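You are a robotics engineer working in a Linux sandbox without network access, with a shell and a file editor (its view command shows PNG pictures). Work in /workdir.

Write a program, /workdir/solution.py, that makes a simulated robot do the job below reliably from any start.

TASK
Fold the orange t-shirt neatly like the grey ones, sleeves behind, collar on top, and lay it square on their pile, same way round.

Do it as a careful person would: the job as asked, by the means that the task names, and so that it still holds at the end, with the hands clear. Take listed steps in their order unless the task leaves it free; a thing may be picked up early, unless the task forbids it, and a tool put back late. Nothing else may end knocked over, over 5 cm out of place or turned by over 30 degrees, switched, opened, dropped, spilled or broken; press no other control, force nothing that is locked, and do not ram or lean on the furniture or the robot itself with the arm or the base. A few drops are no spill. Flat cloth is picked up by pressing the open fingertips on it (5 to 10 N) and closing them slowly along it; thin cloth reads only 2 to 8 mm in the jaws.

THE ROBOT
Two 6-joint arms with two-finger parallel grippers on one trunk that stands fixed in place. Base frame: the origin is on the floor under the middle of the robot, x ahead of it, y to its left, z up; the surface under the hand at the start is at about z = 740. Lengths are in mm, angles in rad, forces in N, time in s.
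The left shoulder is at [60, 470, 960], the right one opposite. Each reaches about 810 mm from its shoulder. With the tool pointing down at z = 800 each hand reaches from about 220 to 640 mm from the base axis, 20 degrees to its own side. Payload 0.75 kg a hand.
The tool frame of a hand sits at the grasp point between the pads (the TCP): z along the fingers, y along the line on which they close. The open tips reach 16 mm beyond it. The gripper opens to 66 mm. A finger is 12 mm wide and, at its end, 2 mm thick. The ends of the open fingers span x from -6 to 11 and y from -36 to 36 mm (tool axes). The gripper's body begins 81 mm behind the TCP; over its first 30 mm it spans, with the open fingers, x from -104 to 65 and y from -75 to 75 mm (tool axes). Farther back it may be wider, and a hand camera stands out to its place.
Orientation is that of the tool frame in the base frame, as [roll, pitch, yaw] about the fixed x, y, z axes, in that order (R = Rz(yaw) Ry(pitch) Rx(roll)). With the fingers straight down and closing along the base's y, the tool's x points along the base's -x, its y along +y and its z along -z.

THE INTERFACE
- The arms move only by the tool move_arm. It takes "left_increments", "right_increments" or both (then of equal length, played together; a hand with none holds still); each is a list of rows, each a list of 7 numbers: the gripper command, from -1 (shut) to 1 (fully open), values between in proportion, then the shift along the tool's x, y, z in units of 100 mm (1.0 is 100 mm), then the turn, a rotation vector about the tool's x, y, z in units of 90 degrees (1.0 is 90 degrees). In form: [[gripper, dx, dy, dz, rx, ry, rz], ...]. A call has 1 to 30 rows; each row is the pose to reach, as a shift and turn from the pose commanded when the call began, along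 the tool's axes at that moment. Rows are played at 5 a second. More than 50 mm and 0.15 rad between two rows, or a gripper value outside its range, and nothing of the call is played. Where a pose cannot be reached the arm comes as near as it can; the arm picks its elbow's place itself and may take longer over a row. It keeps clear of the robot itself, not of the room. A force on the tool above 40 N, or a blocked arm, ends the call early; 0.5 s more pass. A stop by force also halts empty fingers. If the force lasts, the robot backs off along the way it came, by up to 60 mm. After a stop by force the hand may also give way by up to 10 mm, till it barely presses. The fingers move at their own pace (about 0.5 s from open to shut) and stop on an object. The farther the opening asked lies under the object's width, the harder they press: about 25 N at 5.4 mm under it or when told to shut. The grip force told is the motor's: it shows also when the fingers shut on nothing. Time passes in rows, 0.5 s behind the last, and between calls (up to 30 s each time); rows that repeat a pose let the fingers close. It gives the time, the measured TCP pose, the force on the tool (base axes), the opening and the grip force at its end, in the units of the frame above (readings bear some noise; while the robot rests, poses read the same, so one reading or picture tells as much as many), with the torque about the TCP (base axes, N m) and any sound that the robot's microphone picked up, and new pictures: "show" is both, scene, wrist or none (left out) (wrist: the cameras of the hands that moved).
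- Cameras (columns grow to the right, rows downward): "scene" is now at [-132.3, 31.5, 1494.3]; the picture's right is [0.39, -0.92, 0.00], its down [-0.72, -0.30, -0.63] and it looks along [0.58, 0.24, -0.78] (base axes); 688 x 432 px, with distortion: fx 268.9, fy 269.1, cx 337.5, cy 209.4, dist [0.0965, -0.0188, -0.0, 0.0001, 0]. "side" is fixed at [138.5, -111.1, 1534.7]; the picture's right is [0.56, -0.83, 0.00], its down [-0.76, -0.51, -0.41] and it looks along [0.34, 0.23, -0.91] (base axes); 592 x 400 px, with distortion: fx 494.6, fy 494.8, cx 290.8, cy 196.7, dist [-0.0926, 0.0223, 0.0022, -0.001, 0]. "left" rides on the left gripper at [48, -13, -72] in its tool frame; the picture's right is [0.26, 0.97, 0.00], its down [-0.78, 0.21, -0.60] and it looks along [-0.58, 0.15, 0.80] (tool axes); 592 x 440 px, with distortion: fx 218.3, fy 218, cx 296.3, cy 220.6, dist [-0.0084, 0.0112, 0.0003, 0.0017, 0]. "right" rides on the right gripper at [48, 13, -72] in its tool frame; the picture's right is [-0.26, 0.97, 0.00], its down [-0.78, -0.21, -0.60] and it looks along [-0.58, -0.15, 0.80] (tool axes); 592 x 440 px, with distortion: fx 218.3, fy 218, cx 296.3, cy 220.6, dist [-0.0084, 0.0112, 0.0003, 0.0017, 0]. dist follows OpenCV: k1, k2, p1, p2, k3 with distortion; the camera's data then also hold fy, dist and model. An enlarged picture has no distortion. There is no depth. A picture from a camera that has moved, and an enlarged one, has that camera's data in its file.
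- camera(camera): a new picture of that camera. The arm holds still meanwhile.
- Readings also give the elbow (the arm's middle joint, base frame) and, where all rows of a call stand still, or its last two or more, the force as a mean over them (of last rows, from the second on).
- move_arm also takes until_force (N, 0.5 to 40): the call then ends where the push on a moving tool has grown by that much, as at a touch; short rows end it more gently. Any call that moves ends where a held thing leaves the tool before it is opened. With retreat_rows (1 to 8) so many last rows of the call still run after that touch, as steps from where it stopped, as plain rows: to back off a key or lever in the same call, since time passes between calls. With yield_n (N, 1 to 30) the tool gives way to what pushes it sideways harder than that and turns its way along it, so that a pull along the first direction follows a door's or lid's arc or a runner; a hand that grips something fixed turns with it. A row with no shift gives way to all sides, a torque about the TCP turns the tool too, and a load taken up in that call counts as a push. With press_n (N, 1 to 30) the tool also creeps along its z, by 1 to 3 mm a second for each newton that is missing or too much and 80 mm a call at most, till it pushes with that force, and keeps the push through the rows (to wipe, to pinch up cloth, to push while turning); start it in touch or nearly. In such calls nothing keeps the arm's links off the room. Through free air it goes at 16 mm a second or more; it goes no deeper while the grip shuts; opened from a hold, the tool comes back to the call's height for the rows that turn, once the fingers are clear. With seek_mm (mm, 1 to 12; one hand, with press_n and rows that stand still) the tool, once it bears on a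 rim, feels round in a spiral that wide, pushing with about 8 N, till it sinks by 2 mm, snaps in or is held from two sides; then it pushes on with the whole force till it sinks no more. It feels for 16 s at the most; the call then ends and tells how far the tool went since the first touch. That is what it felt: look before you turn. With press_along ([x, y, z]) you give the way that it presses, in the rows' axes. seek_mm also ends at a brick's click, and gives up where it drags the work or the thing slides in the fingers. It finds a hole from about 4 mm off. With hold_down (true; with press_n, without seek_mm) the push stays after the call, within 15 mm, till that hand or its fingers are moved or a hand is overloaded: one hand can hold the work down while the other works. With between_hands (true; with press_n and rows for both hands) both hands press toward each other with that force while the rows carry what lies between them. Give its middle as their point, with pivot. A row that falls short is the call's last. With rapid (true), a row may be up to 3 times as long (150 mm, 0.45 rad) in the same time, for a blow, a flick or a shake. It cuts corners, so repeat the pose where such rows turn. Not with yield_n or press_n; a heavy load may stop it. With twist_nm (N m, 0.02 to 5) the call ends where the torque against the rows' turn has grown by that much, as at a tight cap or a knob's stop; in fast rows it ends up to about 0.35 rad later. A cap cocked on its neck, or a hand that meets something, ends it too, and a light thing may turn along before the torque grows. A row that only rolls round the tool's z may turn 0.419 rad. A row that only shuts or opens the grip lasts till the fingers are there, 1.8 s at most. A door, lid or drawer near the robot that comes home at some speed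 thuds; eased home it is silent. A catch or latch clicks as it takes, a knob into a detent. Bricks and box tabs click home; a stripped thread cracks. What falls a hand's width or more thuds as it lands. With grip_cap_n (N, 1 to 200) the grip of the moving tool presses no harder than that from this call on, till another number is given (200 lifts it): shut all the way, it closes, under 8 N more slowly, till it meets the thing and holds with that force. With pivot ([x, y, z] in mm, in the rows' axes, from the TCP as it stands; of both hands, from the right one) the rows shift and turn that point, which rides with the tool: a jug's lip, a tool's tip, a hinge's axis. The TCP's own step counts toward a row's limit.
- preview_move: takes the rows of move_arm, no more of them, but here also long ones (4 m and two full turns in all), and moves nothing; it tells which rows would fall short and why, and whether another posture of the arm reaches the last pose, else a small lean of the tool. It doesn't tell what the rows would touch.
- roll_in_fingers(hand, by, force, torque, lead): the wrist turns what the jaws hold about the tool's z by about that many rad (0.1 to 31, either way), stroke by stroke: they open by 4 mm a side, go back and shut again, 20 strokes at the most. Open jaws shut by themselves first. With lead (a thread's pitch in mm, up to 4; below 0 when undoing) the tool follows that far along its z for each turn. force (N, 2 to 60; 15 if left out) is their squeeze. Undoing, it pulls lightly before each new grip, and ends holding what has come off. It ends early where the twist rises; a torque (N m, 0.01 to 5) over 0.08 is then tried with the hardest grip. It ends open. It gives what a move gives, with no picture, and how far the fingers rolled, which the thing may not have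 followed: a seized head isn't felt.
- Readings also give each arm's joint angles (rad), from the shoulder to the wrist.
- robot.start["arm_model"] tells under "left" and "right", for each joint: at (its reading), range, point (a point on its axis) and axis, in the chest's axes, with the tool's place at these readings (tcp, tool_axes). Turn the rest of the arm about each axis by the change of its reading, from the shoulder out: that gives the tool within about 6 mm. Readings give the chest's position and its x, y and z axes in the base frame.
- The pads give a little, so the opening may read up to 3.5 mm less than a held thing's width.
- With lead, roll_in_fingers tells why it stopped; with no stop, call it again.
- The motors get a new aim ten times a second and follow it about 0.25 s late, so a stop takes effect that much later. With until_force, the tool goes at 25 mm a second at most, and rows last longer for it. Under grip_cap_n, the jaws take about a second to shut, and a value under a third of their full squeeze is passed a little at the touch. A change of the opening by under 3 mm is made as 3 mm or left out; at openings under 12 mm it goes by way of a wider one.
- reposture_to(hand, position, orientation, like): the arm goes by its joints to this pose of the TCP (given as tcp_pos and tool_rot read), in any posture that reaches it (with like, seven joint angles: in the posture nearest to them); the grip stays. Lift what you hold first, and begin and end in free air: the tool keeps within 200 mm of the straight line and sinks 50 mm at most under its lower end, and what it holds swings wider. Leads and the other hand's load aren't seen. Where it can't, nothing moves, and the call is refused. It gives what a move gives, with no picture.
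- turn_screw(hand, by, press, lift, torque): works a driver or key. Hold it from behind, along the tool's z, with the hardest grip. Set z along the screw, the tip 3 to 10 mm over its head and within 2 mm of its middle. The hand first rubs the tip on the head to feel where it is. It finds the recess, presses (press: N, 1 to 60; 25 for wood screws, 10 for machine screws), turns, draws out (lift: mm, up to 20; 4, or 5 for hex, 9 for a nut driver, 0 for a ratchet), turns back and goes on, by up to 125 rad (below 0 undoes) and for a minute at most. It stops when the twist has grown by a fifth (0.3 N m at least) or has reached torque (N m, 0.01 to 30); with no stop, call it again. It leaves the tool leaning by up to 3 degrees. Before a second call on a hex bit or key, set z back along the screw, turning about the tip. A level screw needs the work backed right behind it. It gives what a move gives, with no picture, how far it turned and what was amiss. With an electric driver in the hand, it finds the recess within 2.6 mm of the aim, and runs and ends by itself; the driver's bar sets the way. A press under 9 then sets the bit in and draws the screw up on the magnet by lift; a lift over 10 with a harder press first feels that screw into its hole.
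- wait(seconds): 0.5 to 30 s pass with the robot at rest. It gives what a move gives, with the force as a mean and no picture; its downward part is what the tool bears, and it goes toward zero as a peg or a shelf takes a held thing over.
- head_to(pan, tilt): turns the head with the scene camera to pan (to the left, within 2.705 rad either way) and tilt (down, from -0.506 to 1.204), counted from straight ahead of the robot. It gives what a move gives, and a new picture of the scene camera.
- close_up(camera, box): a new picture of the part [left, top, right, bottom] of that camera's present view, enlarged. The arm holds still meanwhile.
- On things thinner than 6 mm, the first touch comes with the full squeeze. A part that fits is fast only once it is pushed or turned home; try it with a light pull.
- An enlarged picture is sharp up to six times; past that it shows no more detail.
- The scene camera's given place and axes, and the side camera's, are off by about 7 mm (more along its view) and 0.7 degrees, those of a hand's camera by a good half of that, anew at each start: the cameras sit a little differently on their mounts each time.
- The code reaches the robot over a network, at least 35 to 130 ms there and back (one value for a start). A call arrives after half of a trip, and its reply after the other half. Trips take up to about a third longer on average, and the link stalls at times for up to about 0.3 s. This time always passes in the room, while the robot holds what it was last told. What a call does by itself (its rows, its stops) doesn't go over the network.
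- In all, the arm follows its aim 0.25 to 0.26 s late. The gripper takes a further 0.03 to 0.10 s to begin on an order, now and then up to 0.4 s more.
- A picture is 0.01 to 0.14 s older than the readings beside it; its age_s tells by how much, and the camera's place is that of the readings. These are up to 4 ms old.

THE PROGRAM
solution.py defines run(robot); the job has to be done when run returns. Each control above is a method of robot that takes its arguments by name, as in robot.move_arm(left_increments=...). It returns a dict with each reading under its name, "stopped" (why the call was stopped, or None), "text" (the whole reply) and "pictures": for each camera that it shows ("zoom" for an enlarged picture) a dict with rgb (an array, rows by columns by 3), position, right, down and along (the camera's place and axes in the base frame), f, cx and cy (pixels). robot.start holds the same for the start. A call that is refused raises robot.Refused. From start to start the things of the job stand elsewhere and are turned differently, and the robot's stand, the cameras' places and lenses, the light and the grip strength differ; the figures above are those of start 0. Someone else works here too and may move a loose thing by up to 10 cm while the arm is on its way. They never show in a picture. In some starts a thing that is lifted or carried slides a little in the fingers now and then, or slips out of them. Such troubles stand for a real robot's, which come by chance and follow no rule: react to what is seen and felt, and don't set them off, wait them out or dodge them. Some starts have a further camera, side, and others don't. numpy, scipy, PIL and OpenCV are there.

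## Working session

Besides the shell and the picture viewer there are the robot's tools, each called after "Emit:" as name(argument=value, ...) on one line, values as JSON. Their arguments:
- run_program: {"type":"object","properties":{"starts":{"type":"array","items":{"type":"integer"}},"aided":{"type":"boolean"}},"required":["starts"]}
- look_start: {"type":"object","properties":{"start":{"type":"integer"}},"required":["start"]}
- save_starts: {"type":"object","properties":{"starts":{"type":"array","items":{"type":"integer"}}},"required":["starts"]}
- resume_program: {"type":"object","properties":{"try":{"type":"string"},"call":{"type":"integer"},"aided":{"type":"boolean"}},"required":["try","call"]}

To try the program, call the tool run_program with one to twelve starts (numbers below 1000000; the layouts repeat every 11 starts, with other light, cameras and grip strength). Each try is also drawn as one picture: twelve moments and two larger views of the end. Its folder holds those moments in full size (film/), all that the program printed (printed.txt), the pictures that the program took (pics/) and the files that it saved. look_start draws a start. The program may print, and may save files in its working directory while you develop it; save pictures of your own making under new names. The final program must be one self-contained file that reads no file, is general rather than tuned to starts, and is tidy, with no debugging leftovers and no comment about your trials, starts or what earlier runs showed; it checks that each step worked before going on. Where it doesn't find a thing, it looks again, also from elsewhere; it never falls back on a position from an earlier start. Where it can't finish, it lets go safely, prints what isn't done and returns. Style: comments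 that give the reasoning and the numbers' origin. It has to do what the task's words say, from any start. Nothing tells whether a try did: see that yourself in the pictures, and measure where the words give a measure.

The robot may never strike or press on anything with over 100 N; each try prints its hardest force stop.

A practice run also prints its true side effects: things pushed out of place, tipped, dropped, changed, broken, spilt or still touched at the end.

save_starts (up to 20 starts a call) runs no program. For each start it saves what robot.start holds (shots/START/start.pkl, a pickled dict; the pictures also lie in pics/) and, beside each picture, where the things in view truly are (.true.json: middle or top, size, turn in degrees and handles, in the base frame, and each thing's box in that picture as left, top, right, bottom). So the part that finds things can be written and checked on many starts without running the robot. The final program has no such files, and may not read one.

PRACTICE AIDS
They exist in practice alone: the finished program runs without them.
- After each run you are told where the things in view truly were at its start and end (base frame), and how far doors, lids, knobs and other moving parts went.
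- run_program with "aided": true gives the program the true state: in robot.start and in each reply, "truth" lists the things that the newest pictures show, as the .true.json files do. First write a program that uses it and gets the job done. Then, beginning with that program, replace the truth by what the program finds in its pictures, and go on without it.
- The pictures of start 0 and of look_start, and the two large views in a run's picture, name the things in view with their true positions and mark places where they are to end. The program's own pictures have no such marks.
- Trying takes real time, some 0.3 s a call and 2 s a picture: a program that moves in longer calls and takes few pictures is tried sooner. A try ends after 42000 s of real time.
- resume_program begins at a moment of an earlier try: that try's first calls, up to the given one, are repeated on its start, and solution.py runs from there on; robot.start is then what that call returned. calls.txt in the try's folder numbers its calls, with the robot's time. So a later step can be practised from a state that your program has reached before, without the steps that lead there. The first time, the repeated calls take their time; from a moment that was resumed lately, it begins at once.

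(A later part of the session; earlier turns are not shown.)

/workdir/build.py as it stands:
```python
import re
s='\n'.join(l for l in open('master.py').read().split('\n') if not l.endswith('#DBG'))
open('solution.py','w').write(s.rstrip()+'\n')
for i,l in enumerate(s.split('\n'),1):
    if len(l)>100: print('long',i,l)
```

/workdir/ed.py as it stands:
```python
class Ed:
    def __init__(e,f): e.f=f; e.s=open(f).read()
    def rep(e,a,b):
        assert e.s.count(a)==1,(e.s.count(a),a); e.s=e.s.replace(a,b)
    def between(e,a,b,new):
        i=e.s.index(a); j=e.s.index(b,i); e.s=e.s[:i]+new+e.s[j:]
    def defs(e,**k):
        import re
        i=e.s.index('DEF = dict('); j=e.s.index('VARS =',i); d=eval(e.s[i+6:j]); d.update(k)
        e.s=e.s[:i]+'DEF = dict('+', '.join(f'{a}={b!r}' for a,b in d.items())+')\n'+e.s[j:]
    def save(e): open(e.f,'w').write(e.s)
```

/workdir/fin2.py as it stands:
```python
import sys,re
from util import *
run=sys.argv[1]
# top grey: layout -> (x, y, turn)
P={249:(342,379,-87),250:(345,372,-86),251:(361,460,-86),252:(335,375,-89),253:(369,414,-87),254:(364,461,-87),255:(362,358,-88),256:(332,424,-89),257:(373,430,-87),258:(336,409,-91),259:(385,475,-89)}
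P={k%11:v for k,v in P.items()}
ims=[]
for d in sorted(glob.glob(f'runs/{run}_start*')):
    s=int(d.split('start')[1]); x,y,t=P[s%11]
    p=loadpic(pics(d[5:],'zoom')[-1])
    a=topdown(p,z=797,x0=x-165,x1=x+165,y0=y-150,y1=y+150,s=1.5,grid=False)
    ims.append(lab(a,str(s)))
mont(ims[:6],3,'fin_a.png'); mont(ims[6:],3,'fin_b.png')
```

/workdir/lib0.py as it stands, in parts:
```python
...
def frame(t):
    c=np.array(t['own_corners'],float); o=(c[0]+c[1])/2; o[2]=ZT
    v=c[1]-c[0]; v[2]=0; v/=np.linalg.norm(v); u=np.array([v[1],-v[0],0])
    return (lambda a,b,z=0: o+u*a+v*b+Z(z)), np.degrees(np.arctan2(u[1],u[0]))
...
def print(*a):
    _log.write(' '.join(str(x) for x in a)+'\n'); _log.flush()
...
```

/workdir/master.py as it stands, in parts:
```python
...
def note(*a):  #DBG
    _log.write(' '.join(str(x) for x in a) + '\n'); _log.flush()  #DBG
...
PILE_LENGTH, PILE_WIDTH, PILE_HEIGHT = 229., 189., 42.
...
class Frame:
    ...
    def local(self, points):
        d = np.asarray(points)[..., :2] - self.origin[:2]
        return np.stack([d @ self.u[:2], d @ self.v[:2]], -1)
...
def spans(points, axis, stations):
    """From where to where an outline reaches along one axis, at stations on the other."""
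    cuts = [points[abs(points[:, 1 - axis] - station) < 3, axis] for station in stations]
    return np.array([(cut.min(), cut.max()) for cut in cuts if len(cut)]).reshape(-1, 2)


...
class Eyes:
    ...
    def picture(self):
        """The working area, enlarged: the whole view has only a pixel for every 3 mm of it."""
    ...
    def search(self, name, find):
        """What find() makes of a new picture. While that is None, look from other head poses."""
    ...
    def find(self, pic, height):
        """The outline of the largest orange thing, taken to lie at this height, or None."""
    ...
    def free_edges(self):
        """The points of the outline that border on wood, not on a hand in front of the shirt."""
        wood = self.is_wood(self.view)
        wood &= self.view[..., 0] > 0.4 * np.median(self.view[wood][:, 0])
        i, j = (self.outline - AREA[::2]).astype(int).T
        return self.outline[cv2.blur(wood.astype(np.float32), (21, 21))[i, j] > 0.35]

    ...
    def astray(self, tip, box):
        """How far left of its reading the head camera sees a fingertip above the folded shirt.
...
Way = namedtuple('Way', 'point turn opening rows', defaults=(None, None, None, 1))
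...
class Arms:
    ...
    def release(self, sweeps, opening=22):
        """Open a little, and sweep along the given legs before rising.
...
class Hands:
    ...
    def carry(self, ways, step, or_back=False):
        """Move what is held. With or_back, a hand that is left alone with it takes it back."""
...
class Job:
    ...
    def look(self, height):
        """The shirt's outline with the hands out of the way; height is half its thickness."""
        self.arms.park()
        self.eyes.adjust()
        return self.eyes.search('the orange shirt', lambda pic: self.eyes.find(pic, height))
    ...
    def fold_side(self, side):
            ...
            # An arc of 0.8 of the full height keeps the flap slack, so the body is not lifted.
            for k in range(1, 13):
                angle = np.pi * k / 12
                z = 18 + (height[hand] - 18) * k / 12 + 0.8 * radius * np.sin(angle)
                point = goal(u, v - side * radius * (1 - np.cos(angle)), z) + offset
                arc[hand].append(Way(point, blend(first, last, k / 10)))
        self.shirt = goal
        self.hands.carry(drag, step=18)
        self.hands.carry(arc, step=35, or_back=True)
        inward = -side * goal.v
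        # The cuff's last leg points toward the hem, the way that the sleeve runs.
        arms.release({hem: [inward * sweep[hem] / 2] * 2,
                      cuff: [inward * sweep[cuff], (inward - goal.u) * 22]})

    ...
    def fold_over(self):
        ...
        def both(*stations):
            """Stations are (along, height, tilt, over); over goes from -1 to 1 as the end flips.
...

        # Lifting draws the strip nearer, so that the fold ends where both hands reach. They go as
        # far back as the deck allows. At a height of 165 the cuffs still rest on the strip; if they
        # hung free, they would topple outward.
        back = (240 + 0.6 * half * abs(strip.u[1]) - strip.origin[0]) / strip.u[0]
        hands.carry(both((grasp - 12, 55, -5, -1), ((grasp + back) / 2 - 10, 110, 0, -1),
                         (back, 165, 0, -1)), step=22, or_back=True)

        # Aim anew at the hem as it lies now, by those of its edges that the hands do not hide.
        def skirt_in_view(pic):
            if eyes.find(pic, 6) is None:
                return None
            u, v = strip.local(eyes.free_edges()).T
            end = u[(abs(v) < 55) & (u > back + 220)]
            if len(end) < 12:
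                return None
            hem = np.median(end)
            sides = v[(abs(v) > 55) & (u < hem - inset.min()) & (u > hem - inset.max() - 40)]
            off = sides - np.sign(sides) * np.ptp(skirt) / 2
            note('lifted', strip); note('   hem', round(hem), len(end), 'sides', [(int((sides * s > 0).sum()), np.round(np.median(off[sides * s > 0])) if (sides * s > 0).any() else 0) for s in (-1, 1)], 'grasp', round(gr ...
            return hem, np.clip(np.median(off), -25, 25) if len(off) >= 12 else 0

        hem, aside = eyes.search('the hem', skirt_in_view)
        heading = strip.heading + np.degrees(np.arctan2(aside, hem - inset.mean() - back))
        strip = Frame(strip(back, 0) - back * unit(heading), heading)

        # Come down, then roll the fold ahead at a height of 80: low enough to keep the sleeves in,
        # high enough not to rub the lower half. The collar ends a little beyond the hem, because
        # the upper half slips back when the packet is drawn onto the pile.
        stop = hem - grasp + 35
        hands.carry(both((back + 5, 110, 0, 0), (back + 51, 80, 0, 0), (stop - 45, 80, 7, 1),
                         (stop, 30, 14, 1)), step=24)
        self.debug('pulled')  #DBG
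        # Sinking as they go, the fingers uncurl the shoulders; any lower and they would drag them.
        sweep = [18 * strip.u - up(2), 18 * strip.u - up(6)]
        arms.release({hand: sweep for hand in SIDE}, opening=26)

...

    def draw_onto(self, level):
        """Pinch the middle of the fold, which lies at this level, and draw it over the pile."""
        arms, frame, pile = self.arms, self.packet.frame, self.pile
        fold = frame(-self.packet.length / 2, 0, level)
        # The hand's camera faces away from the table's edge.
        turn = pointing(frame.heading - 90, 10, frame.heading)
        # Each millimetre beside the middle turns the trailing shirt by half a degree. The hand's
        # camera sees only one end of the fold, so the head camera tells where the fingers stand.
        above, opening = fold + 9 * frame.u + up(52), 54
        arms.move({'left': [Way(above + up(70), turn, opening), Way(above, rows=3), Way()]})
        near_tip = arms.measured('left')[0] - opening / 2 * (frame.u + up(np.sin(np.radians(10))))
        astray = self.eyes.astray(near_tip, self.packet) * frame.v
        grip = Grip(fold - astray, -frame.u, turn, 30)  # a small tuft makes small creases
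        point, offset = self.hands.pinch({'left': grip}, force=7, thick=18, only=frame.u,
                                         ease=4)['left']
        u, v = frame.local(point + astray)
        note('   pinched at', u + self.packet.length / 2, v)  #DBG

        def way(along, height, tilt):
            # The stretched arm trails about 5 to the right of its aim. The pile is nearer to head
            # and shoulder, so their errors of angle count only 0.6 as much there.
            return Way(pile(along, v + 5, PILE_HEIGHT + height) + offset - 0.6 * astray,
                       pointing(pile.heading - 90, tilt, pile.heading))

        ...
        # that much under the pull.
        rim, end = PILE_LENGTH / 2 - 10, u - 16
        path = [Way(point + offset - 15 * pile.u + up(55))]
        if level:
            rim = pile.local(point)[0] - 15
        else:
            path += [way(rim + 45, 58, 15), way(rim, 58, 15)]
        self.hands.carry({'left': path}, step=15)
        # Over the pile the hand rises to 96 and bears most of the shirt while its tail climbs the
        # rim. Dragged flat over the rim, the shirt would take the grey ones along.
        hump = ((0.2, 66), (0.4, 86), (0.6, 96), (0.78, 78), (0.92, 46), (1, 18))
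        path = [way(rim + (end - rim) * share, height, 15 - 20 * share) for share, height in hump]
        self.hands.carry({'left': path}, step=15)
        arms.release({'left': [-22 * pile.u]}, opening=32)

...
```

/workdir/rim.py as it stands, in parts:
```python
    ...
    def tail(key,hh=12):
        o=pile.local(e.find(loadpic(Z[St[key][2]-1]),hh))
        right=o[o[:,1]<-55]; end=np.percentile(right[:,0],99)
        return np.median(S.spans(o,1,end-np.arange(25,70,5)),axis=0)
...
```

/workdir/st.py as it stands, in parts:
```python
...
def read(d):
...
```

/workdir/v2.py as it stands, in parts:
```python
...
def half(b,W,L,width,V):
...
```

```bash
cd /workdir && python3 - <<'E'
from ed import Ed
e=Ed('master.py')
e.between("        # Aim anew at the hem as it lies now","        hem, aside = eyes.search(","""        hands.carry(both((back + 5, 110, 0, 0)), step=24)

        # Aim anew at the hem as it lies now; at 110 the hands' cameras no longer hide its corners.
        # Each free point of the skirt's sides tells how far it has gone aside since the last look.
        before = strip.local(outline)
        before[:, 0] -= np.median(spans(before, 0, np.arange(-50, 51, 10))[:, 1])

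        def skirt_in_view(pic):
            if eyes.find(pic, 6) is None:
                return None
            free = strip.local(eyes.free_edges())
            end = [u for u, v in free if abs(v) < 55 and u > back + 220]
            if len(end) < 12:
                return None
            hem = np.median(end)
            gone = [v - spans(before, 1, [u - hem])[0, int(v > 0)]
                    for u, v in free if abs(v) > 55 and 15 < hem - u < 150]
            sides = np.array([v for u, v in free if abs(v) > 55 and 15 < hem - u < 150]); off = np.array(gone); note('lifted', strip); note('   hem', round(hem), len(end), 'sides', [(int((sides * s > 0).sum()), float(np.round(np.median(off[sides * s > 0]))) if (sides * s > 0).any() else 0) for s in (-1, 1)], 'grasp', round(grasp))  #DBG
            return hem, np.clip(np.median(gone), -25, 25) if len(gone) >= 8 else 0

""")
e.rep("or_back=True)\n\n        hands.carry(both((back + 5","or_back=True)\n        hands.carry(both((back + 5")
e.rep("""        # Come down, then roll the fold ahead at a height of 80: low enough to keep the sleeves in,
        # high enough not to rub the lower half. The collar ends a little beyond the hem, because
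        # the upper half slips back when the packet is drawn onto the pile.
        stop = hem - grasp + 35
        hands.carry(both((back + 5, 110, 0, 0), (back + 51, 80, 0, 0), (stop - 45, 80, 7, 1),
                         (stop, 30, 14, 1)), step=24)
""","""        # Roll the fold ahead at a height of 80: low enough to keep the sleeves in, high enough not
        # to rub the lower half. The collar ends a little beyond the hem, because the upper half
        # slips back when the packet is drawn onto the pile.
        stop = hem - grasp + 35
        hands.carry(both((back + 51, 80, 0, 0), (stop - 45, 80, 7, 1), (stop, 30, 14, 1)), step=24)
""")
e.rep("""    def draw_onto(self, level):
""","""    def collar_end(self):
        \"\"\"Where the folded shirt's right and left side lie across the pile, near its far end.\"\"\"
        at = self.pile.local(self.eyes.outline)
        shoulder = at[at[:, 1] < at[:, 1].min() + 45, 0].max()
        return np.median(spans(at, 1, shoulder - np.arange(25, 70, 5)), axis=0)

    def draw_onto(self, level):
""")
e.rep("""        arms, frame, pile = self.arms, self.packet.frame, self.pile
        fold = frame(-self.packet.length / 2, 0, level)
""","""        arms, eyes, frame, pile = self.arms, self.eyes, self.packet.frame, self.pile
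        fold, width = frame(-self.packet.length / 2, 0, level), np.ptp(self.collar_end())
""")
e.rep("astray = self.eyes.astray(","astray = eyes.astray(")
e.rep("""        def way(along, height, tilt):
            # The stretched arm trails about 5 to the right of its aim. The pile is nearer to head
            # and shoulder, so their errors of angle count only 0.6 as much there.
            return Way(pile(along, v + 5, PILE_HEIGHT + height) + offset - 0.6 * astray,
""","""        def way(along, height, tilt, aside=0):
            # The stretched arm trails about 3 to the right of its aim. The pile is nearer to head
            # and shoulder, so their errors of angle count only 0.6 as much there.
            return Way(pile(along, v + 3 + aside, PILE_HEIGHT + height) + offset - 0.6 * astray,
""")
e.between("        # Over the pile the hand rises to 96","        arms.release({'left': [-22","""        # By now the trailing end shows to which side it tends; the hand hides only its left half.
        # It would drift on by a fifth, and follows 0.9 of a detour of the hand: hence 1.3.
        detour = 0
        if not level and eyes.find(eyes.picture(), 12) is not None:
            detour = np.clip(-1.3 * (self.collar_end()[0] + width / 2), -20, 20)
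        note('stage 2'); note('detour', round(detour, 1), round(width))  #DBG
        # Over the pile the hand rises to 96 and bears most of the shirt while its tail climbs the
        # rim. Dragged flat over the rim, the shirt would take the grey ones along. Each station is
        # (share of the way, height, share of the detour).
        hump = ((0.2, 66, 1), (0.4, 86, 1), (0.6, 96, 1), (0.78, 78, 0.7), (0.92, 46, 0.3),
                (1, 18, 0))
        path = [way(rim + (end - rim) * share, height, 15 - 20 * share, out * detour)
                for share, height, out in hump]
        self.hands.carry({'left': path}, step=15)
""")
e.save()
E
python3 build.py; sed -i 's/right=o\[o\[:,1\]<-55\]; end=np.percentile(right\[:,0\],99)/end=o[o[:,1]<o[:,1].min()+45,0].max()/' rim.py; python3 rim.py 050 | tail -6; cp solution.py soltest.py; timeout 500 python3 fake7.py soltest 194,198 2>&1 | tail -4;  timeout 500 python3 fake7.py master 194 2>&1 | tail -4
```

```text
    steer before  width   rim   st3  endimg width  far    near   neck   com  pileerr rimR
endimg before [0.61 0.06 3.24] resid 7.0 | endimg rim [0.65 1.18 6.42] resid 4.0 | endimg rimR [0.7  0.65 7.62] resid 3.7 | 
far before [ 0.99 -0.23 -0.75] resid 9.0 | far rim [0.94 1.45 3.81] resid 5.7 | far rimR [1.01 0.83 5.44] resid 5.1 | 
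neck before [ 0.99 -0.03 -0.05] resid 15.3 | neck rim [1.01 2.41 6.8 ] resid 9.7 | neck rimR [1.05 0.59 4.09] resid 14.3 | 
com before [ 0.53 -0.12  1.5 ] resid 4.3 | com rim [0.51 0.6  3.43] resid 3.2 | com rimR [0.54 0.37 4.3 ] resid 2.7 | 
near before [-0.1  -0.21  2.07] resid 7.5 | near rim [-0.17 -0.49  1.15] resid 7.3 | near rimR [-0.17 -0.09  1.92] resid 7.6 | 
Done. The folded shirt lies on the pile: 226 x 184 mm, turned by 2 degrees, within 8 mm of the edges of the pile, 0 mm sticking out.
194 183 []
Done. The folded shirt lies on the pile: 226 x 184 mm, turned by 2 degrees, within 8 mm of the edges of the pile, 0 mm sticking out.
198 181 []
Done. The folded shirt lies on the pile: 226 x 184 mm, turned by 2 degrees, within 8 mm of the edges of the pile, 0 mm sticking out.
194 183 ['   hem 448 123 sides [(60, 0.0), (60, 0.0)] grasp 54']
```

```bash
cd /workdir && cp master.py solution.py && cp master.py master_051.py
```

```text
(no output)
```

Emit:
run_program(starts=[260,261,262,263,264,265,266,267,268,269,270,271], aided=true)

```text
start 260: the program ran to its end; ended at 239 s after 140 calls; force stops 0; side effects: none; picture: runs/051_start260/film.png
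truly, at the start (base frame, mm): orange t-shirt middle [418.0, -24.0, 742.0], its own corners (two of the hem, then the upper outer ends) [[184.0, -187.0, 742.0], [189.0, 146.0, 742.0], [537.0, 227.0, 743.0], [529.0, -278.0, 743.0]], the middle of its top edge [621.0, -27.0, 742.0], 100% lying open; folded grey t-shirt middle [342.0, 379.0, 771.0], turned -87.0 degrees; folded grey t-shirt middle [352.0, 384.0, 750.0], turned -90.0 degrees
truly, at the end (base frame, mm): orange t-shirt middle [331.0, 386.0, 793.0], its own corners (two of the hem, then the upper outer ends) [[427.0, 452.0, 799.0], [428.0, 353.0, 794.0], [346.0, 432.0, 794.0], [348.0, 347.0, 790.0]], the middle of its top edge [437.0, 410.0, 788.0], 28% lying open; folded grey t-shirt middle [341.0, 379.0, 771.0], turned -87.0 degrees; folded grey t-shirt middle [352.0, 384.0, 750.0], turned -90.0 degrees
Done. The folded shirt lies on the pile: 227 x 193 mm, turned by 2 degrees, within 13 mm of the edges of the pile, 3 mm sticking out.

start 261: the program ran to its end; ended at 200 s after 120 calls; force stops 0; side effects: none; picture: runs/051_start261/film.png
truly, at the start (base frame, mm): orange t-shirt middle [455.0, -37.0, 742.0], its own corners (two of the hem, then the upper outer ends) [[222.0, -202.0, 742.0], [225.0, 131.0, 742.0], [572.0, 214.0, 743.0], [568.0, -290.0, 743.0]], the middle of its top edge [658.0, -38.0, 742.0], 100% lying open; folded grey t-shirt middle [345.0, 372.0, 771.0], turned -86.0 degrees; folded grey t-shirt middle [357.0, 378.0, 750.0], turned -89.0 degrees
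truly, at the end (base frame, mm): orange t-shirt middle [334.0, 376.0, 793.0], its own corners (two of the hem, then the upper outer ends) [[417.0, 419.0, 790.0], [432.0, 340.0, 791.0], [358.0, 419.0, 794.0], [368.0, 352.0, 787.0]], the middle of its top edge [441.0, 379.0, 789.0], 28% lying open; folded grey t-shirt middle [345.0, 372.0, 771.0], turned -86.0 degrees; folded grey t-shirt middle [357.0, 378.0, 750.0], turned -89.0 degrees
Done. The folded shirt lies on the pile: 221 x 196 mm, turned by -2 degrees, within 16 mm of the edges of the pile, 7 mm sticking out.

start 262: the program ran to its end; ended at 192 s after 112 calls; force stops 0; side effects: none; picture: runs/051_start262/film.png
truly, at the start (base frame, mm): orange t-shirt middle [486.0, 80.0, 742.0], its own corners (two of the hem, then the upper outer ends) [[262.0, -96.0, 742.0], [248.0, 236.0, 742.0], [590.0, 337.0, 743.0], [612.0, -167.0, 743.0]], the middle of its top edge [689.0, 89.0, 742.0], 100% lying open; folded grey t-shirt middle [361.0, 460.0, 771.0], turned -86.0 degrees; folded grey t-shirt middle [374.0, 466.0, 750.0], turned -89.0 degrees
truly, at the end (base frame, mm): orange t-shirt middle [355.0, 464.0, 794.0], its own corners (two of the hem, then the upper outer ends) [[444.0, 494.0, 795.0], [440.0, 447.0, 799.0], [388.0, 515.0, 791.0], [371.0, 437.0, 794.0]], the middle of its top edge [458.0, 463.0, 784.0], 27% lying open; folded grey t-shirt middle [361.0, 460.0, 771.0], turned -86.0 degrees; folded grey t-shirt middle [374.0, 466.0, 750.0], turned -89.0 degrees
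Done. The folded shirt lies on the pile: 217 x 183 mm, turned by -0 degrees, within 11 mm of the edges of the pile, 4 mm sticking out.

start 263: the program ran to its end; ended at 204 s after 122 calls; force stops 0; side effects: none; picture: runs/051_start263/film.png
truly, at the start (base frame, mm): orange t-shirt middle [440.0, -12.0, 742.0], its own corners (two of the hem, then the upper outer ends) [[205.0, -174.0, 742.0], [212.0, 159.0, 742.0], [560.0, 238.0, 743.0], [550.0, -267.0, 743.0]], the middle of its top edge [643.0, -16.0, 742.0], 100% lying open; folded grey t-shirt middle [335.0, 375.0, 771.0], turned -89.0 degrees; folded grey t-shirt middle [345.0, 379.0, 750.0], turned -91.0 degrees
truly, at the end (base frame, mm): orange t-shirt middle [326.0, 374.0, 794.0], its own corners (two of the hem, then the upper outer ends) [[416.0, 400.0, 791.0], [408.0, 321.0, 799.0], [358.0, 419.0, 802.0], [317.0, 396.0, 793.0]], the middle of its top edge [433.0, 370.0, 785.0], 27% lying open; folded grey t-shirt middle [335.0, 375.0, 771.0], turned -89.0 degrees; folded grey t-shirt middle [345.0, 379.0, 750.0], turned -91.0 degrees
Done. The folded shirt lies on the pile: 219 x 178 mm, turned by -2 degrees, within 13 mm of the edges of the pile, 4 mm sticking out.

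start 264: the program ran to its end; ended at 192 s after 114 calls; force stops 0; side effects: none; picture: runs/051_start264/film.png
truly, at the start (base frame, mm): orange t-shirt middle [443.0, 36.0, 742.0], its own corners (two of the hem, then the upper outer ends) [[205.0, -121.0, 742.0], [218.0, 211.0, 742.0], [568.0, 283.0, 743.0], [548.0, -221.0, 743.0]], the middle of its top edge [646.0, 28.0, 742.0], 100% lying open; folded grey t-shirt middle [369.0, 414.0, 771.0], turned -87.0 degrees; folded grey t-shirt middle [380.0, 419.0, 750.0], turned -90.0 degrees
truly, at the end (base frame, mm): orange t-shirt middle [353.0, 410.0, 793.0], its own corners (two of the hem, then the upper outer ends) [[444.0, 475.0, 792.0], [443.0, 386.0, 791.0], [377.0, 437.0, 786.0], [387.0, 387.0, 797.0]], the middle of its top edge [459.0, 410.0, 788.0], 28% lying open; folded grey t-shirt middle [369.0, 414.0, 771.0], turned -87.0 degrees; folded grey t-shirt middle [380.0, 419.0, 750.0], turned -90.0 degrees
Done. The folded shirt lies on the pile: 223 x 202 mm, turned by -0 degrees, within 7 mm of the edges of the pile, 5 mm sticking out.

start 265: the program ran to its end; ended at 203 s after 117 calls; force stops 0; side effects: none; picture: runs/051_start265/film.png
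truly, at the start (base frame, mm): orange t-shirt middle [436.0, 63.0, 742.0], its own corners (two of the hem, then the upper outer ends) [[223.0, -126.0, 742.0], [189.0, 205.0, 742.0], [525.0, 325.0, 743.0], [576.0, -177.0, 743.0]], the middle of its top edge [638.0, 83.0, 742.0], 100% lying open; folded grey t-shirt middle [364.0, 461.0, 771.0], turned -87.0 degrees; folded grey t-shirt middle [375.0, 467.0, 750.0], turned -90.0 degrees
truly, at the end (base frame, mm): orange t-shirt middle [359.0, 465.0, 793.0], its own corners (two of the hem, then the upper outer ends) [[436.0, 527.0, 789.0], [453.0, 434.0, 791.0], [387.0, 506.0, 786.0], [379.0, 446.0, 796.0]], the middle of its top edge [464.0, 474.0, 786.0], 28% lying open; folded grey t-shirt middle [364.0, 461.0, 771.0], turned -87.0 degrees; folded grey t-shirt middle [375.0, 467.0, 750.0], turned -90.0 degrees
Done. The folded shirt lies on the pile: 223 x 193 mm, turned by 2 degrees, within 17 mm of the edges of the pile, 6 mm sticking out.

start 266: the program ran to its end; ended at 197 s after 118 calls; force stops 0; side effects: none; picture: runs/051_start266/film.png
truly, at the start (base frame, mm): orange t-shirt middle [445.0, -40.0, 742.0], its own corners (two of the hem, then the upper outer ends) [[223.0, -219.0, 742.0], [205.0, 114.0, 742.0], [546.0, 219.0, 743.0], [574.0, -285.0, 743.0]], the middle of its top edge [648.0, -28.0, 742.0], 100% lying open; folded grey t-shirt middle [362.0, 358.0, 771.0], turned -88.0 degrees; folded grey t-shirt middle [373.0, 363.0, 750.0], turned -90.0 degrees
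truly, at the end (base frame, mm): orange t-shirt middle [349.0, 358.0, 793.0], its own corners (two of the hem, then the upper outer ends) [[432.0, 400.0, 791.0], [430.0, 331.0, 790.0], [406.0, 386.0, 789.0], [314.0, 423.0, 790.0]], the middle of its top edge [459.0, 363.0, 783.0], 28% lying open; folded grey t-shirt middle [362.0, 358.0, 771.0], turned -88.0 degrees; folded grey t-shirt middle [373.0, 363.0, 750.0], turned -90.0 degrees
Done. The folded shirt lies on the pile: 222 x 189 mm, turned by 2 degrees, within 7 mm of the edges of the pile, 6 mm sticking out.

start 267: the program ran to its end; ended at 215 s after 125 calls; force stops 0; side effects: none; picture: runs/051_start267/film.png
truly, at the start (base frame, mm): orange t-shirt middle [428.0, 32.0, 742.0], its own corners (two of the hem, then the upper outer ends) [[190.0, -124.0, 742.0], [204.0, 208.0, 742.0], [554.0, 279.0, 743.0], [532.0, -225.0, 743.0]], the middle of its top edge [631.0, 23.0, 742.0], 100% lying open; folded grey t-shirt middle [332.0, 424.0, 771.0], turned -89.0 degrees; folded grey t-shirt middle [342.0, 427.0, 750.0], turned -92.0 degrees
truly, at the end (base frame, mm): orange t-shirt middle [325.0, 423.0, 793.0], its own corners (two of the hem, then the upper outer ends) [[421.0, 463.0, 793.0], [400.0, 388.0, 792.0], [368.0, 468.0, 792.0], [340.0, 372.0, 799.0]], the middle of its top edge [437.0, 431.0, 784.0], 27% lying open; folded grey t-shirt middle [332.0, 424.0, 771.0], turned -89.0 degrees; folded grey t-shirt middle [342.0, 427.0, 750.0], turned -92.0 degrees
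Done. The folded shirt lies on the pile: 226 x 184 mm, turned by -2 degrees, within 12 mm of the edges of the pile, 6 mm sticking out.

start 268: the program ran to its end; ended at 203 s after 120 calls; force stops 0; side effects: none; picture: runs/051_start268/film.png
truly, at the start (base frame, mm): orange t-shirt middle [418.0, 38.0, 742.0], its own corners (two of the hem, then the upper outer ends) [[190.0, -133.0, 742.0], [183.0, 200.0, 742.0], [528.0, 293.0, 743.0], [538.0, -212.0, 743.0]], the middle of its top edge [621.0, 42.0, 742.0], 100% lying open; folded grey t-shirt middle [373.0, 429.0, 771.0], turned -87.0 degrees; folded grey t-shirt middle [384.0, 435.0, 750.0], turned -90.0 degrees
truly, at the end (base frame, mm): orange t-shirt middle [359.0, 422.0, 793.0], its own corners (two of the hem, then the upper outer ends) [[440.0, 461.0, 790.0], [450.0, 409.0, 790.0], [402.0, 465.0, 791.0], [390.0, 389.0, 794.0]], the middle of its top edge [462.0, 443.0, 788.0], 28% lying open; folded grey t-shirt middle [373.0, 430.0, 771.0], turned -87.0 degrees; folded grey t-shirt middle [384.0, 435.0, 750.0], turned -90.0 degrees
Done. The folded shirt lies on the pile: 219 x 192 mm, turned by 4 degrees, within 17 mm of the edges of the pile, 3 mm sticking out.

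start 269: the program ran to its end; ended at 207 s after 122 calls; force stops 0; side effects: none; picture: runs/051_start269/film.png
truly, at the start (base frame, mm): orange t-shirt middle [428.0, 31.0, 742.0], its own corners (two of the hem, then the upper outer ends) [[187.0, -121.0, 742.0], [208.0, 211.0, 742.0], [558.0, 275.0, 743.0], [527.0, -228.0, 743.0]], the middle of its top edge [631.0, 18.0, 742.0], 100% lying open; folded grey t-shirt middle [336.0, 409.0, 771.0], turned -91.0 degrees; folded grey t-shirt middle [346.0, 410.0, 750.0], turned -94.0 degrees
truly, at the end (base frame, mm): orange t-shirt middle [324.0, 404.0, 792.0], its own corners (two of the hem, then the upper outer ends) [[419.0, 460.0, 790.0], [422.0, 350.0, 793.0], [355.0, 438.0, 786.0], [328.0, 392.0, 798.0]], the middle of its top edge [429.0, 395.0, 789.0], 30% lying open; folded grey t-shirt middle [336.0, 409.0, 771.0], turned -91.0 degrees; folded grey t-shirt middle [346.0, 410.0, 750.0], turned -94.0 degrees
Done. The folded shirt lies on the pile: 218 x 208 mm, turned by -1 degrees, within 20 mm of the edges of the pile, 8 mm sticking out.

start 270: the program ran to its end; ended at 202 s after 117 calls; force stops 0; side effects: none; picture: runs/051_start270/film.png
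truly, at the start (base frame, mm): orange t-shirt middle [444.0, 75.0, 742.0], its own corners (two of the hem, then the upper outer ends) [[204.0, -80.0, 742.0], [221.0, 253.0, 742.0], [572.0, 321.0, 743.0], [546.0, -183.0, 743.0]], the middle of its top edge [647.0, 64.0, 742.0], 100% lying open; folded grey t-shirt middle [385.0, 475.0, 771.0], turned -89.0 degrees; folded grey t-shirt middle [395.0, 479.0, 750.0], turned -91.0 degrees
truly, at the end (base frame, mm): orange t-shirt middle [379.0, 475.0, 793.0], its own corners (two of the hem, then the upper outer ends) [[465.0, 503.0, 788.0], [461.0, 440.0, 797.0], [427.0, 505.0, 788.0], [413.0, 434.0, 794.0]], the middle of its top edge [485.0, 483.0, 786.0], 28% lying open; folded grey t-shirt middle [385.0, 475.0, 771.0], turned -89.0 degrees; folded grey t-shirt middle [395.0, 479.0, 750.0], turned -91.0 degrees
Done. The folded shirt lies on the pile: 223 x 188 mm, turned by -0 degrees, within 7 mm of the edges of the pile, 6 mm sticking out.

start 271: the program ran to its end; ended at 251 s after 136 calls; force stops 0; side effects: none; picture: runs/051_start271/film.png
truly, at the start (base frame, mm): orange t-shirt middle [418.0, -24.0, 742.0], its own corners (two of the hem, then the upper outer ends) [[184.0, -187.0, 742.0], [189.0, 146.0, 742.0], [537.0, 226.0, 743.0], [529.0, -278.0, 743.0]], the middle of its top edge [621.0, -27.0, 742.0], 100% lying open; folded grey t-shirt middle [342.0, 379.0, 771.0], turned -87.0 degrees; folded grey t-shirt middle [353.0, 384.0, 750.0], turned -90.0 degrees
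truly, at the end (base frame, mm): orange t-shirt middle [333.0, 384.0, 793.0], its own corners (two of the hem, then the upper outer ends) [[432.0, 430.0, 791.0], [417.0, 336.0, 794.0], [364.0, 424.0, 794.0], [349.0, 349.0, 786.0]], the middle of its top edge [440.0, 393.0, 789.0], 28% lying open; folded grey t-shirt middle [342.0, 379.0, 771.0], turned -87.0 degrees; folded grey t-shirt middle [353.0, 384.0, 750.0], turned -90.0 degrees
Done. The folded shirt lies on the pile: 218 x 191 mm, turned by -1 degrees, within 12 mm of the edges of the pile, 8 mm sticking out.
```

```bash
cd /workdir; python3 build.py; python3 fin2.py 051; python3 rot.py 051 | cut -c1-4,95-200; for d in runs/051*; do echo ${d: -3} $(grep -h "MISSED\|INTERR\|detour\|   hem\|^axis" $d/log.txt | cut -c1-70 | tr '\n' ' '); done; python3 - <<'E'
from util import *
a=np.array(Image.open('fin_a.png')); print(a.shape)
E
```

```text
260  pile_err [-3. -8.] | after: axis   4.4 edge   8.0 near_v   -1 com_v    8 near_u -104
261  pile_err [-0. -2.] | after: axis  -0.7 edge  -3.0 near_v    5 com_v    5 near_u -108
262  pile_err [1. 4.] | after: axis  -2.9 edge  -0.6 near_v   11 com_v    4 near_u -105
263  pile_err [-2. -5.] | after: axis  -1.3 edge  -3.6 near_v    0 com_v   -1 near_u -106
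264  pile_err [-8.  2.] | after: axis   0.8 edge  -1.4 near_v   -4 com_v   -3 near_u -116
265  pile_err [-15.  -1.] | after: axis   4.4 edge   2.1 near_v   -4 com_v    4 near_u -103
266  pile_err [-11.  -3.] | after: axis  -1.7 edge   0.3 near_v   -2 com_v    0 near_u -110
267  pile_err [ 3. -0.] | after: axis  -0.4 edge  -1.7 near_v    3 com_v   -1 near_u -105
268  pile_err [-12.  -7.] | after: axis   5.5 edge   4.4 near_v  -14 com_v   -6 near_u -114
269  pile_err [-5.  5.] | after: axis  -0.8 edge   0.1 near_v   -4 com_v   -5 near_u -110
270  pile_err [-12.   4.] | after: axis  -1.1 edge  -0.4 near_v    4 com_v    0 near_u -107
271  pile_err [ 3. -2.] | after: axis  -1.8 edge  -1.3 near_v   11 com_v    5 near_u -108
260 MISSED ['left'] axis F(285,23,4.3) 177 200 hem 286 113 sides [(51, 2.0), (51, 0.0)] grasp 53 detour 8.3 200
261 axis F(279,23,4.8) 191 191 hem 287 111 sides [(56, 10.0), (48, 9.0)] grasp 55 detour 2.4 198
262 axis F(280,-29,-0.8) 184 177 hem 281 110 sides [(37, -0.0), (34, -0.0)] grasp 52 detour 20.0 196
263 axis F(279,31,3.1) 177 177 hem 282 110 sides [(29, -2.0), (34, -5.0)] grasp 53 detour 10.9 182
264 axis F(288,4,-13.3) 198 195 hem 280 106 sides [(65, -8.0), (131, -7.0)] grasp 56 detour -0.9 201
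265 axis F(280,-5,-8.4) 192 199 hem 286 109 sides [(37, -1.0), (51, -1.0)] grasp 53 detour 17.0 196
266 axis F(278,13,6.8) 198 185 hem 279 109 sides [(48, 3.0), (23, 3.0)] grasp 53 detour 2.4 197
267 axis F(285,-21,-7.2) 180 183 hem 268 107 sides [(26, -9.0), (24, -8.0)] grasp 57 detour -1.1 189
268 axis F(286,-14,-6.6) 194 179 hem 279 110 sides [(37, 1.0), (33, -1.0)] grasp 54 detour 5.1 201
269 axis F(272,-18,-6.0) 196 208 hem 297 110 sides [(38, 0.0), (29, -2.0)] grasp 55 detour -10.6 216
270 axis F(275,-5,-7.9) 196 184 hem 286 108 sides [(27, -5.0), (56, -3.0)] grasp 54 detour 2.1 203
271 MISSED ['left'] axis F(281,28,4.6) 183 193 hem 292 112 sides [(44, -6.0), (54, -9.0)] grasp 53 detour 9.1 203
(990, 1350, 3)
```

View /workdir/fin_a.png

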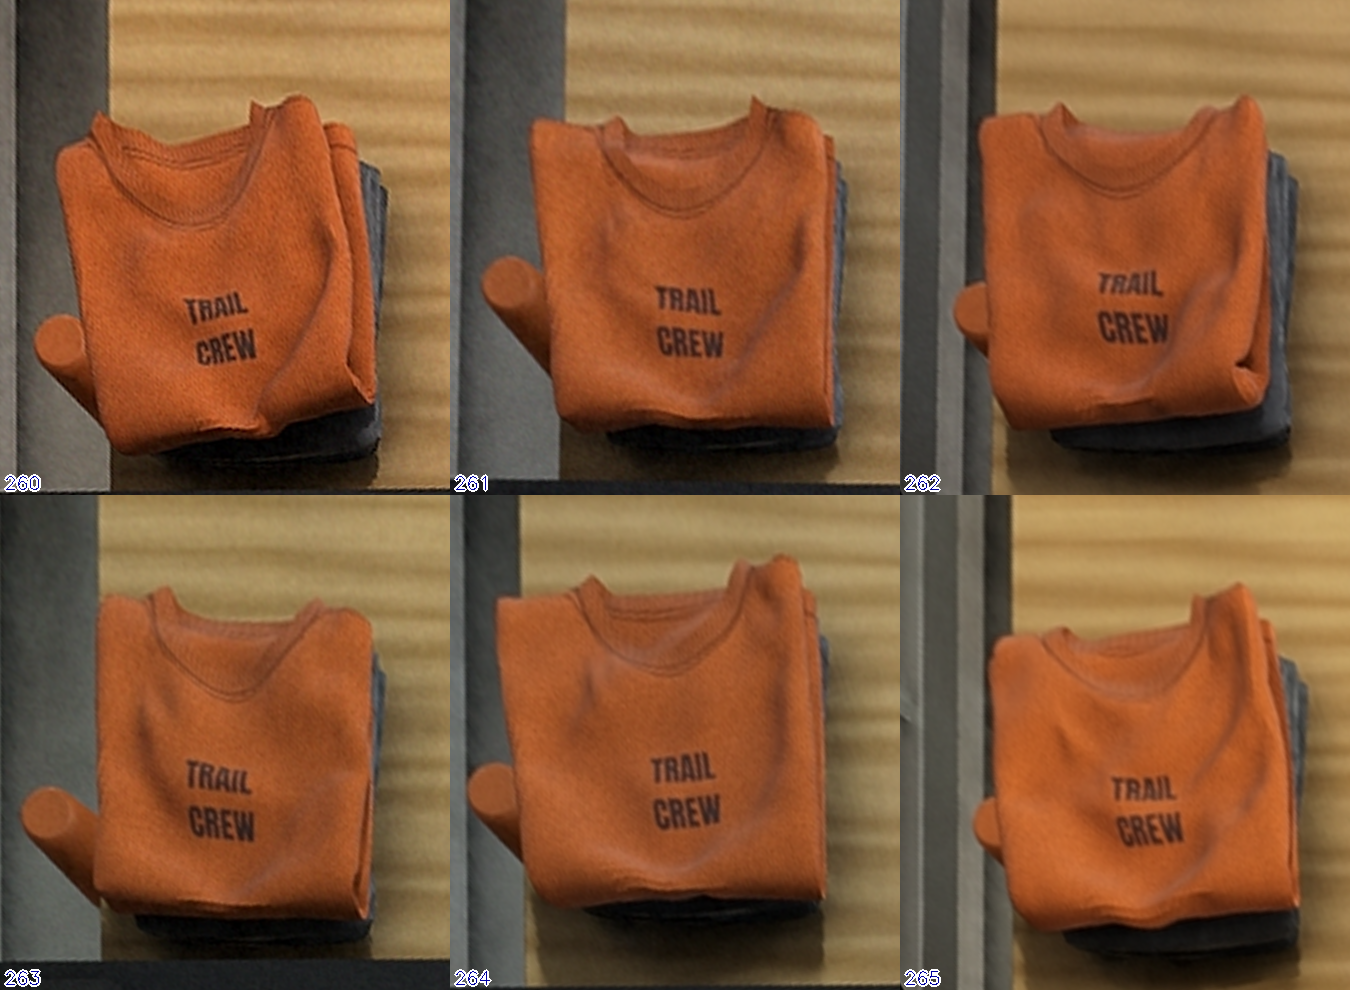

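View /workdir/fin_b.png

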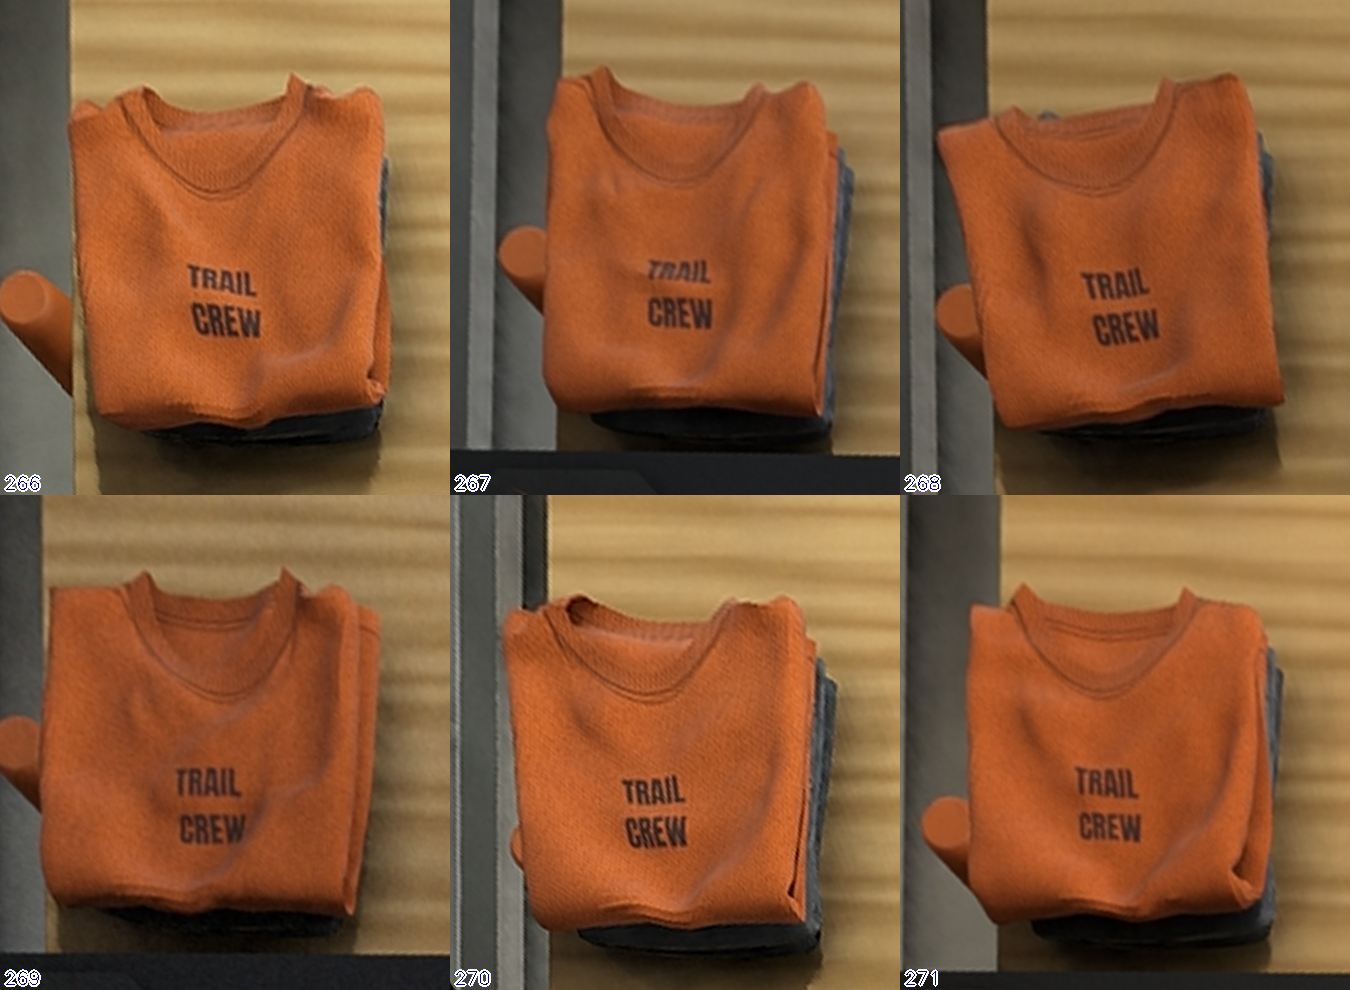

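```bash
cd /workdir && cat > wreg.py <<'E'
import sys,re,glob,numpy as np
R=[]
for run in sys.argv[1].split(','):
  for d in sorted(glob.glob(f'runs/{run}_start*')):
    L=open(d+'/log.txt').read().split('\n')
    if any(l.startswith('INTERR') for l in L): continue
    o=None; first=None; ax=None; F=None; folds=[]; last={}; after=[]
    for l in L:
        if l.startswith('TRUTH orange'): o=eval(l[l.index('{'):])
        elif l.startswith('shirt') and l.split()[-1] in('1','-1'): first=int(l.split()[-1])
        elif l.startswith('strip') and F is None: so=o; F=list(map(float,re.search(r'F\((-?\d+),(-?\d+),(-?[\d.]+)\)',l).groups()))
        elif l.startswith('axis'): ax=list(map(float,l.split()[-2:]))
        elif l.startswith('pinch'): last[l.split()[2]]=(float(re.search(r'w=([\d.]+)',l)[1]),float(re.search(r'ff=([\d.]+)',l)[1]))
        elif l.startswith('fold_side') and last: folds.append(last); last={}
    if o is None or ax is None or len(folds)!=2: continue
    a=np.radians(F[2]); Rm=np.array([[np.cos(a),np.sin(a)],[-np.sin(a),np.cos(a)]])
    hemR,hemL,cuffL,cuffR=(np.array(so['own_corners'])[:,:2]-so['neck'][:2])@Rm.T
    c1,c2=(cuffL[1],-cuffR[1]) if first==1 else (-cuffR[1],cuffL[1])
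    h1,h2=(hemL[1],-hemR[1]) if first==1 else (-hemR[1],hemL[1])
    k1,k2=('l','r') if first==1 else ('r','l')
    box=(np.array(so['corners'])[:,:2]-so['neck'][:2])@Rm.T; top=box[np.argsort(box[:,0])[2:],1]
    R.append([int(run),int(d[-3:]),first,*folds[0][k1],*folds[1][k2],folds[0][k2][0],folds[1][k1][0],c1,c2,h1,h2,*ax,top.mean()*first])
R=np.array(R); names='run start first w1 f1 w2 f2 hw1 hw2 c1 c2 h1 h2 shoulders skirt collar'.split(); C=dict(zip(names,R.T)); print(len(R))
def reg(t,ps):
    A=np.stack([C[p]-C[p].mean() for p in ps]+[np.ones(len(R))],1); c=np.linalg.lstsq(A,C[t],rcond=None)[0]; r=A@c-C[t]; s=np.sqrt(r@r/(len(R)-len(c)))
    se=s*np.sqrt(np.diag(np.linalg.inv(A.T@A)))
    print(f'{t:10s} sd {C[t].std():4.1f} -> {s:4.1f} ',' '.join(f'{p} {a:.1f}±{b:.1f}' for p,a,b in zip(ps+['mean'],c,se)))
for t in ('c1','c2','shoulders','collar','skirt'): reg(t,['w1','w2','hw1','hw2'])
for t in ('c1','c2','shoulders','collar'): reg(t,['w1','w2','f1','f2','first'])
print({k:C[k].mean().round(2) for k in ('w1','w2','hw1','hw2')})
for lay in range(11):
    m=C['start']%11==lay; print(lay,C['w1'][m],C['w2'][m],C['collar'][m].round())
E
python3 wreg.py 045,046,050,051
```

```text
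47
c1         sd 14.9 -> 10.6  w1 -16.6±2.4 w2 3.1±2.6 hw1 2.0±2.6 hw2 -1.3±2.0 mean -33.9±1.5
c2         sd 14.3 -> 11.4  w1 6.6±2.6 w2 -13.4±2.9 hw1 -3.0±2.8 hw2 3.9±2.2 mean -50.3±1.7
shoulders  sd  9.6 ->  8.3  w1 -5.6±1.9 w2 -5.1±2.1 hw1 1.5±2.1 hw2 4.0±1.6 mean 186.3±1.2
collar     sd  6.8 ->  5.5  w1 -6.2±1.3 w2 3.7±1.4 hw1 1.0±1.4 hw2 -0.5±1.1 mean 3.1±0.8
skirt      sd  8.7 ->  7.6  w1 -2.9±1.7 w2 -3.6±1.9 hw1 -2.2±1.9 hw2 -4.3±1.5 mean 183.9±1.1
c1         sd 14.9 -> 10.4  w1 -20.5±3.1 w2 4.0±3.9 f1 -0.4±0.2 f2 -0.0±0.2 first 1.6±1.6 mean -33.9±1.5
c2         sd 14.3 -> 11.3  w1 11.4±3.4 w2 -18.3±4.2 f1 0.5±0.2 f2 -0.3±0.2 first -3.2±1.8 mean -50.3±1.7
shoulders  sd  9.6 ->  8.1  w1 -5.2±2.4 w2 -8.8±3.0 f1 0.0±0.2 f2 -0.3±0.2 first -3.2±1.3 mean 186.3±1.2
collar     sd  6.8 ->  5.3  w1 -8.2±1.6 w2 5.2±2.0 f1 -0.2±0.1 f2 0.1±0.1 first 1.2±0.8 mean 3.1±0.8
{'w1': np.float64(3.07), 'w2': np.float64(2.94), 'hw1': np.float64(2.64), 'hw2': np.float64(2.78)}
0 [3.6 3.6 2.1 3.1] [3.1 2.8 2.3 2.7] [ 3. -4. -4. 10.]
1 [3.7 2.5 3.  3.8 2.7] [3.2 2.2 2.1 2.2 2.3] [ 1. 15.  2. -5.  5.]
2 [1.8 3.6 3.6] [3.7 3.2 2.7] [12. -3.  6.]
3 [3.2 3.4 3.1 3.7] [3.4 3.7 3.5 3.7] [ 6.  5. -5. -5.]
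4 [3.8 2.9 3.6] [3.6 2.5 2.6] [-1.  1. -3.]
5 [3.1 2.7 2. ] [3.4 2.  2.5] [ 8. -5.  4.]
6 [3.2 3.6 3.  2.4 3.7] [3.6 2.6 2.7 3.6 3.1] [ 5. -4. -4. 16. -5.]
7 [1.8 2.4 2.5 3.9 1.6 2.9 2.8] [3.2 3.1 2.8 3.4 2.4 3.5 3.5] [10. 10.  9.  5. 20. 10. 11.]
8 [2.9 3.2 3.9 3.3] [1.7 1.8 3.1 2.2] [-1.  6.  0. -2.]
9 [3.5 2.  3.6 1.9] [3.  3.5 2.9 3.2] [ 4. 14.  5.  5.]
10 [4.1 3.9 3.5 2.9 3.1] [3.7 3.9 2.3 2.2 3.8] [  4.  -5. -10. -10.   6.]
```

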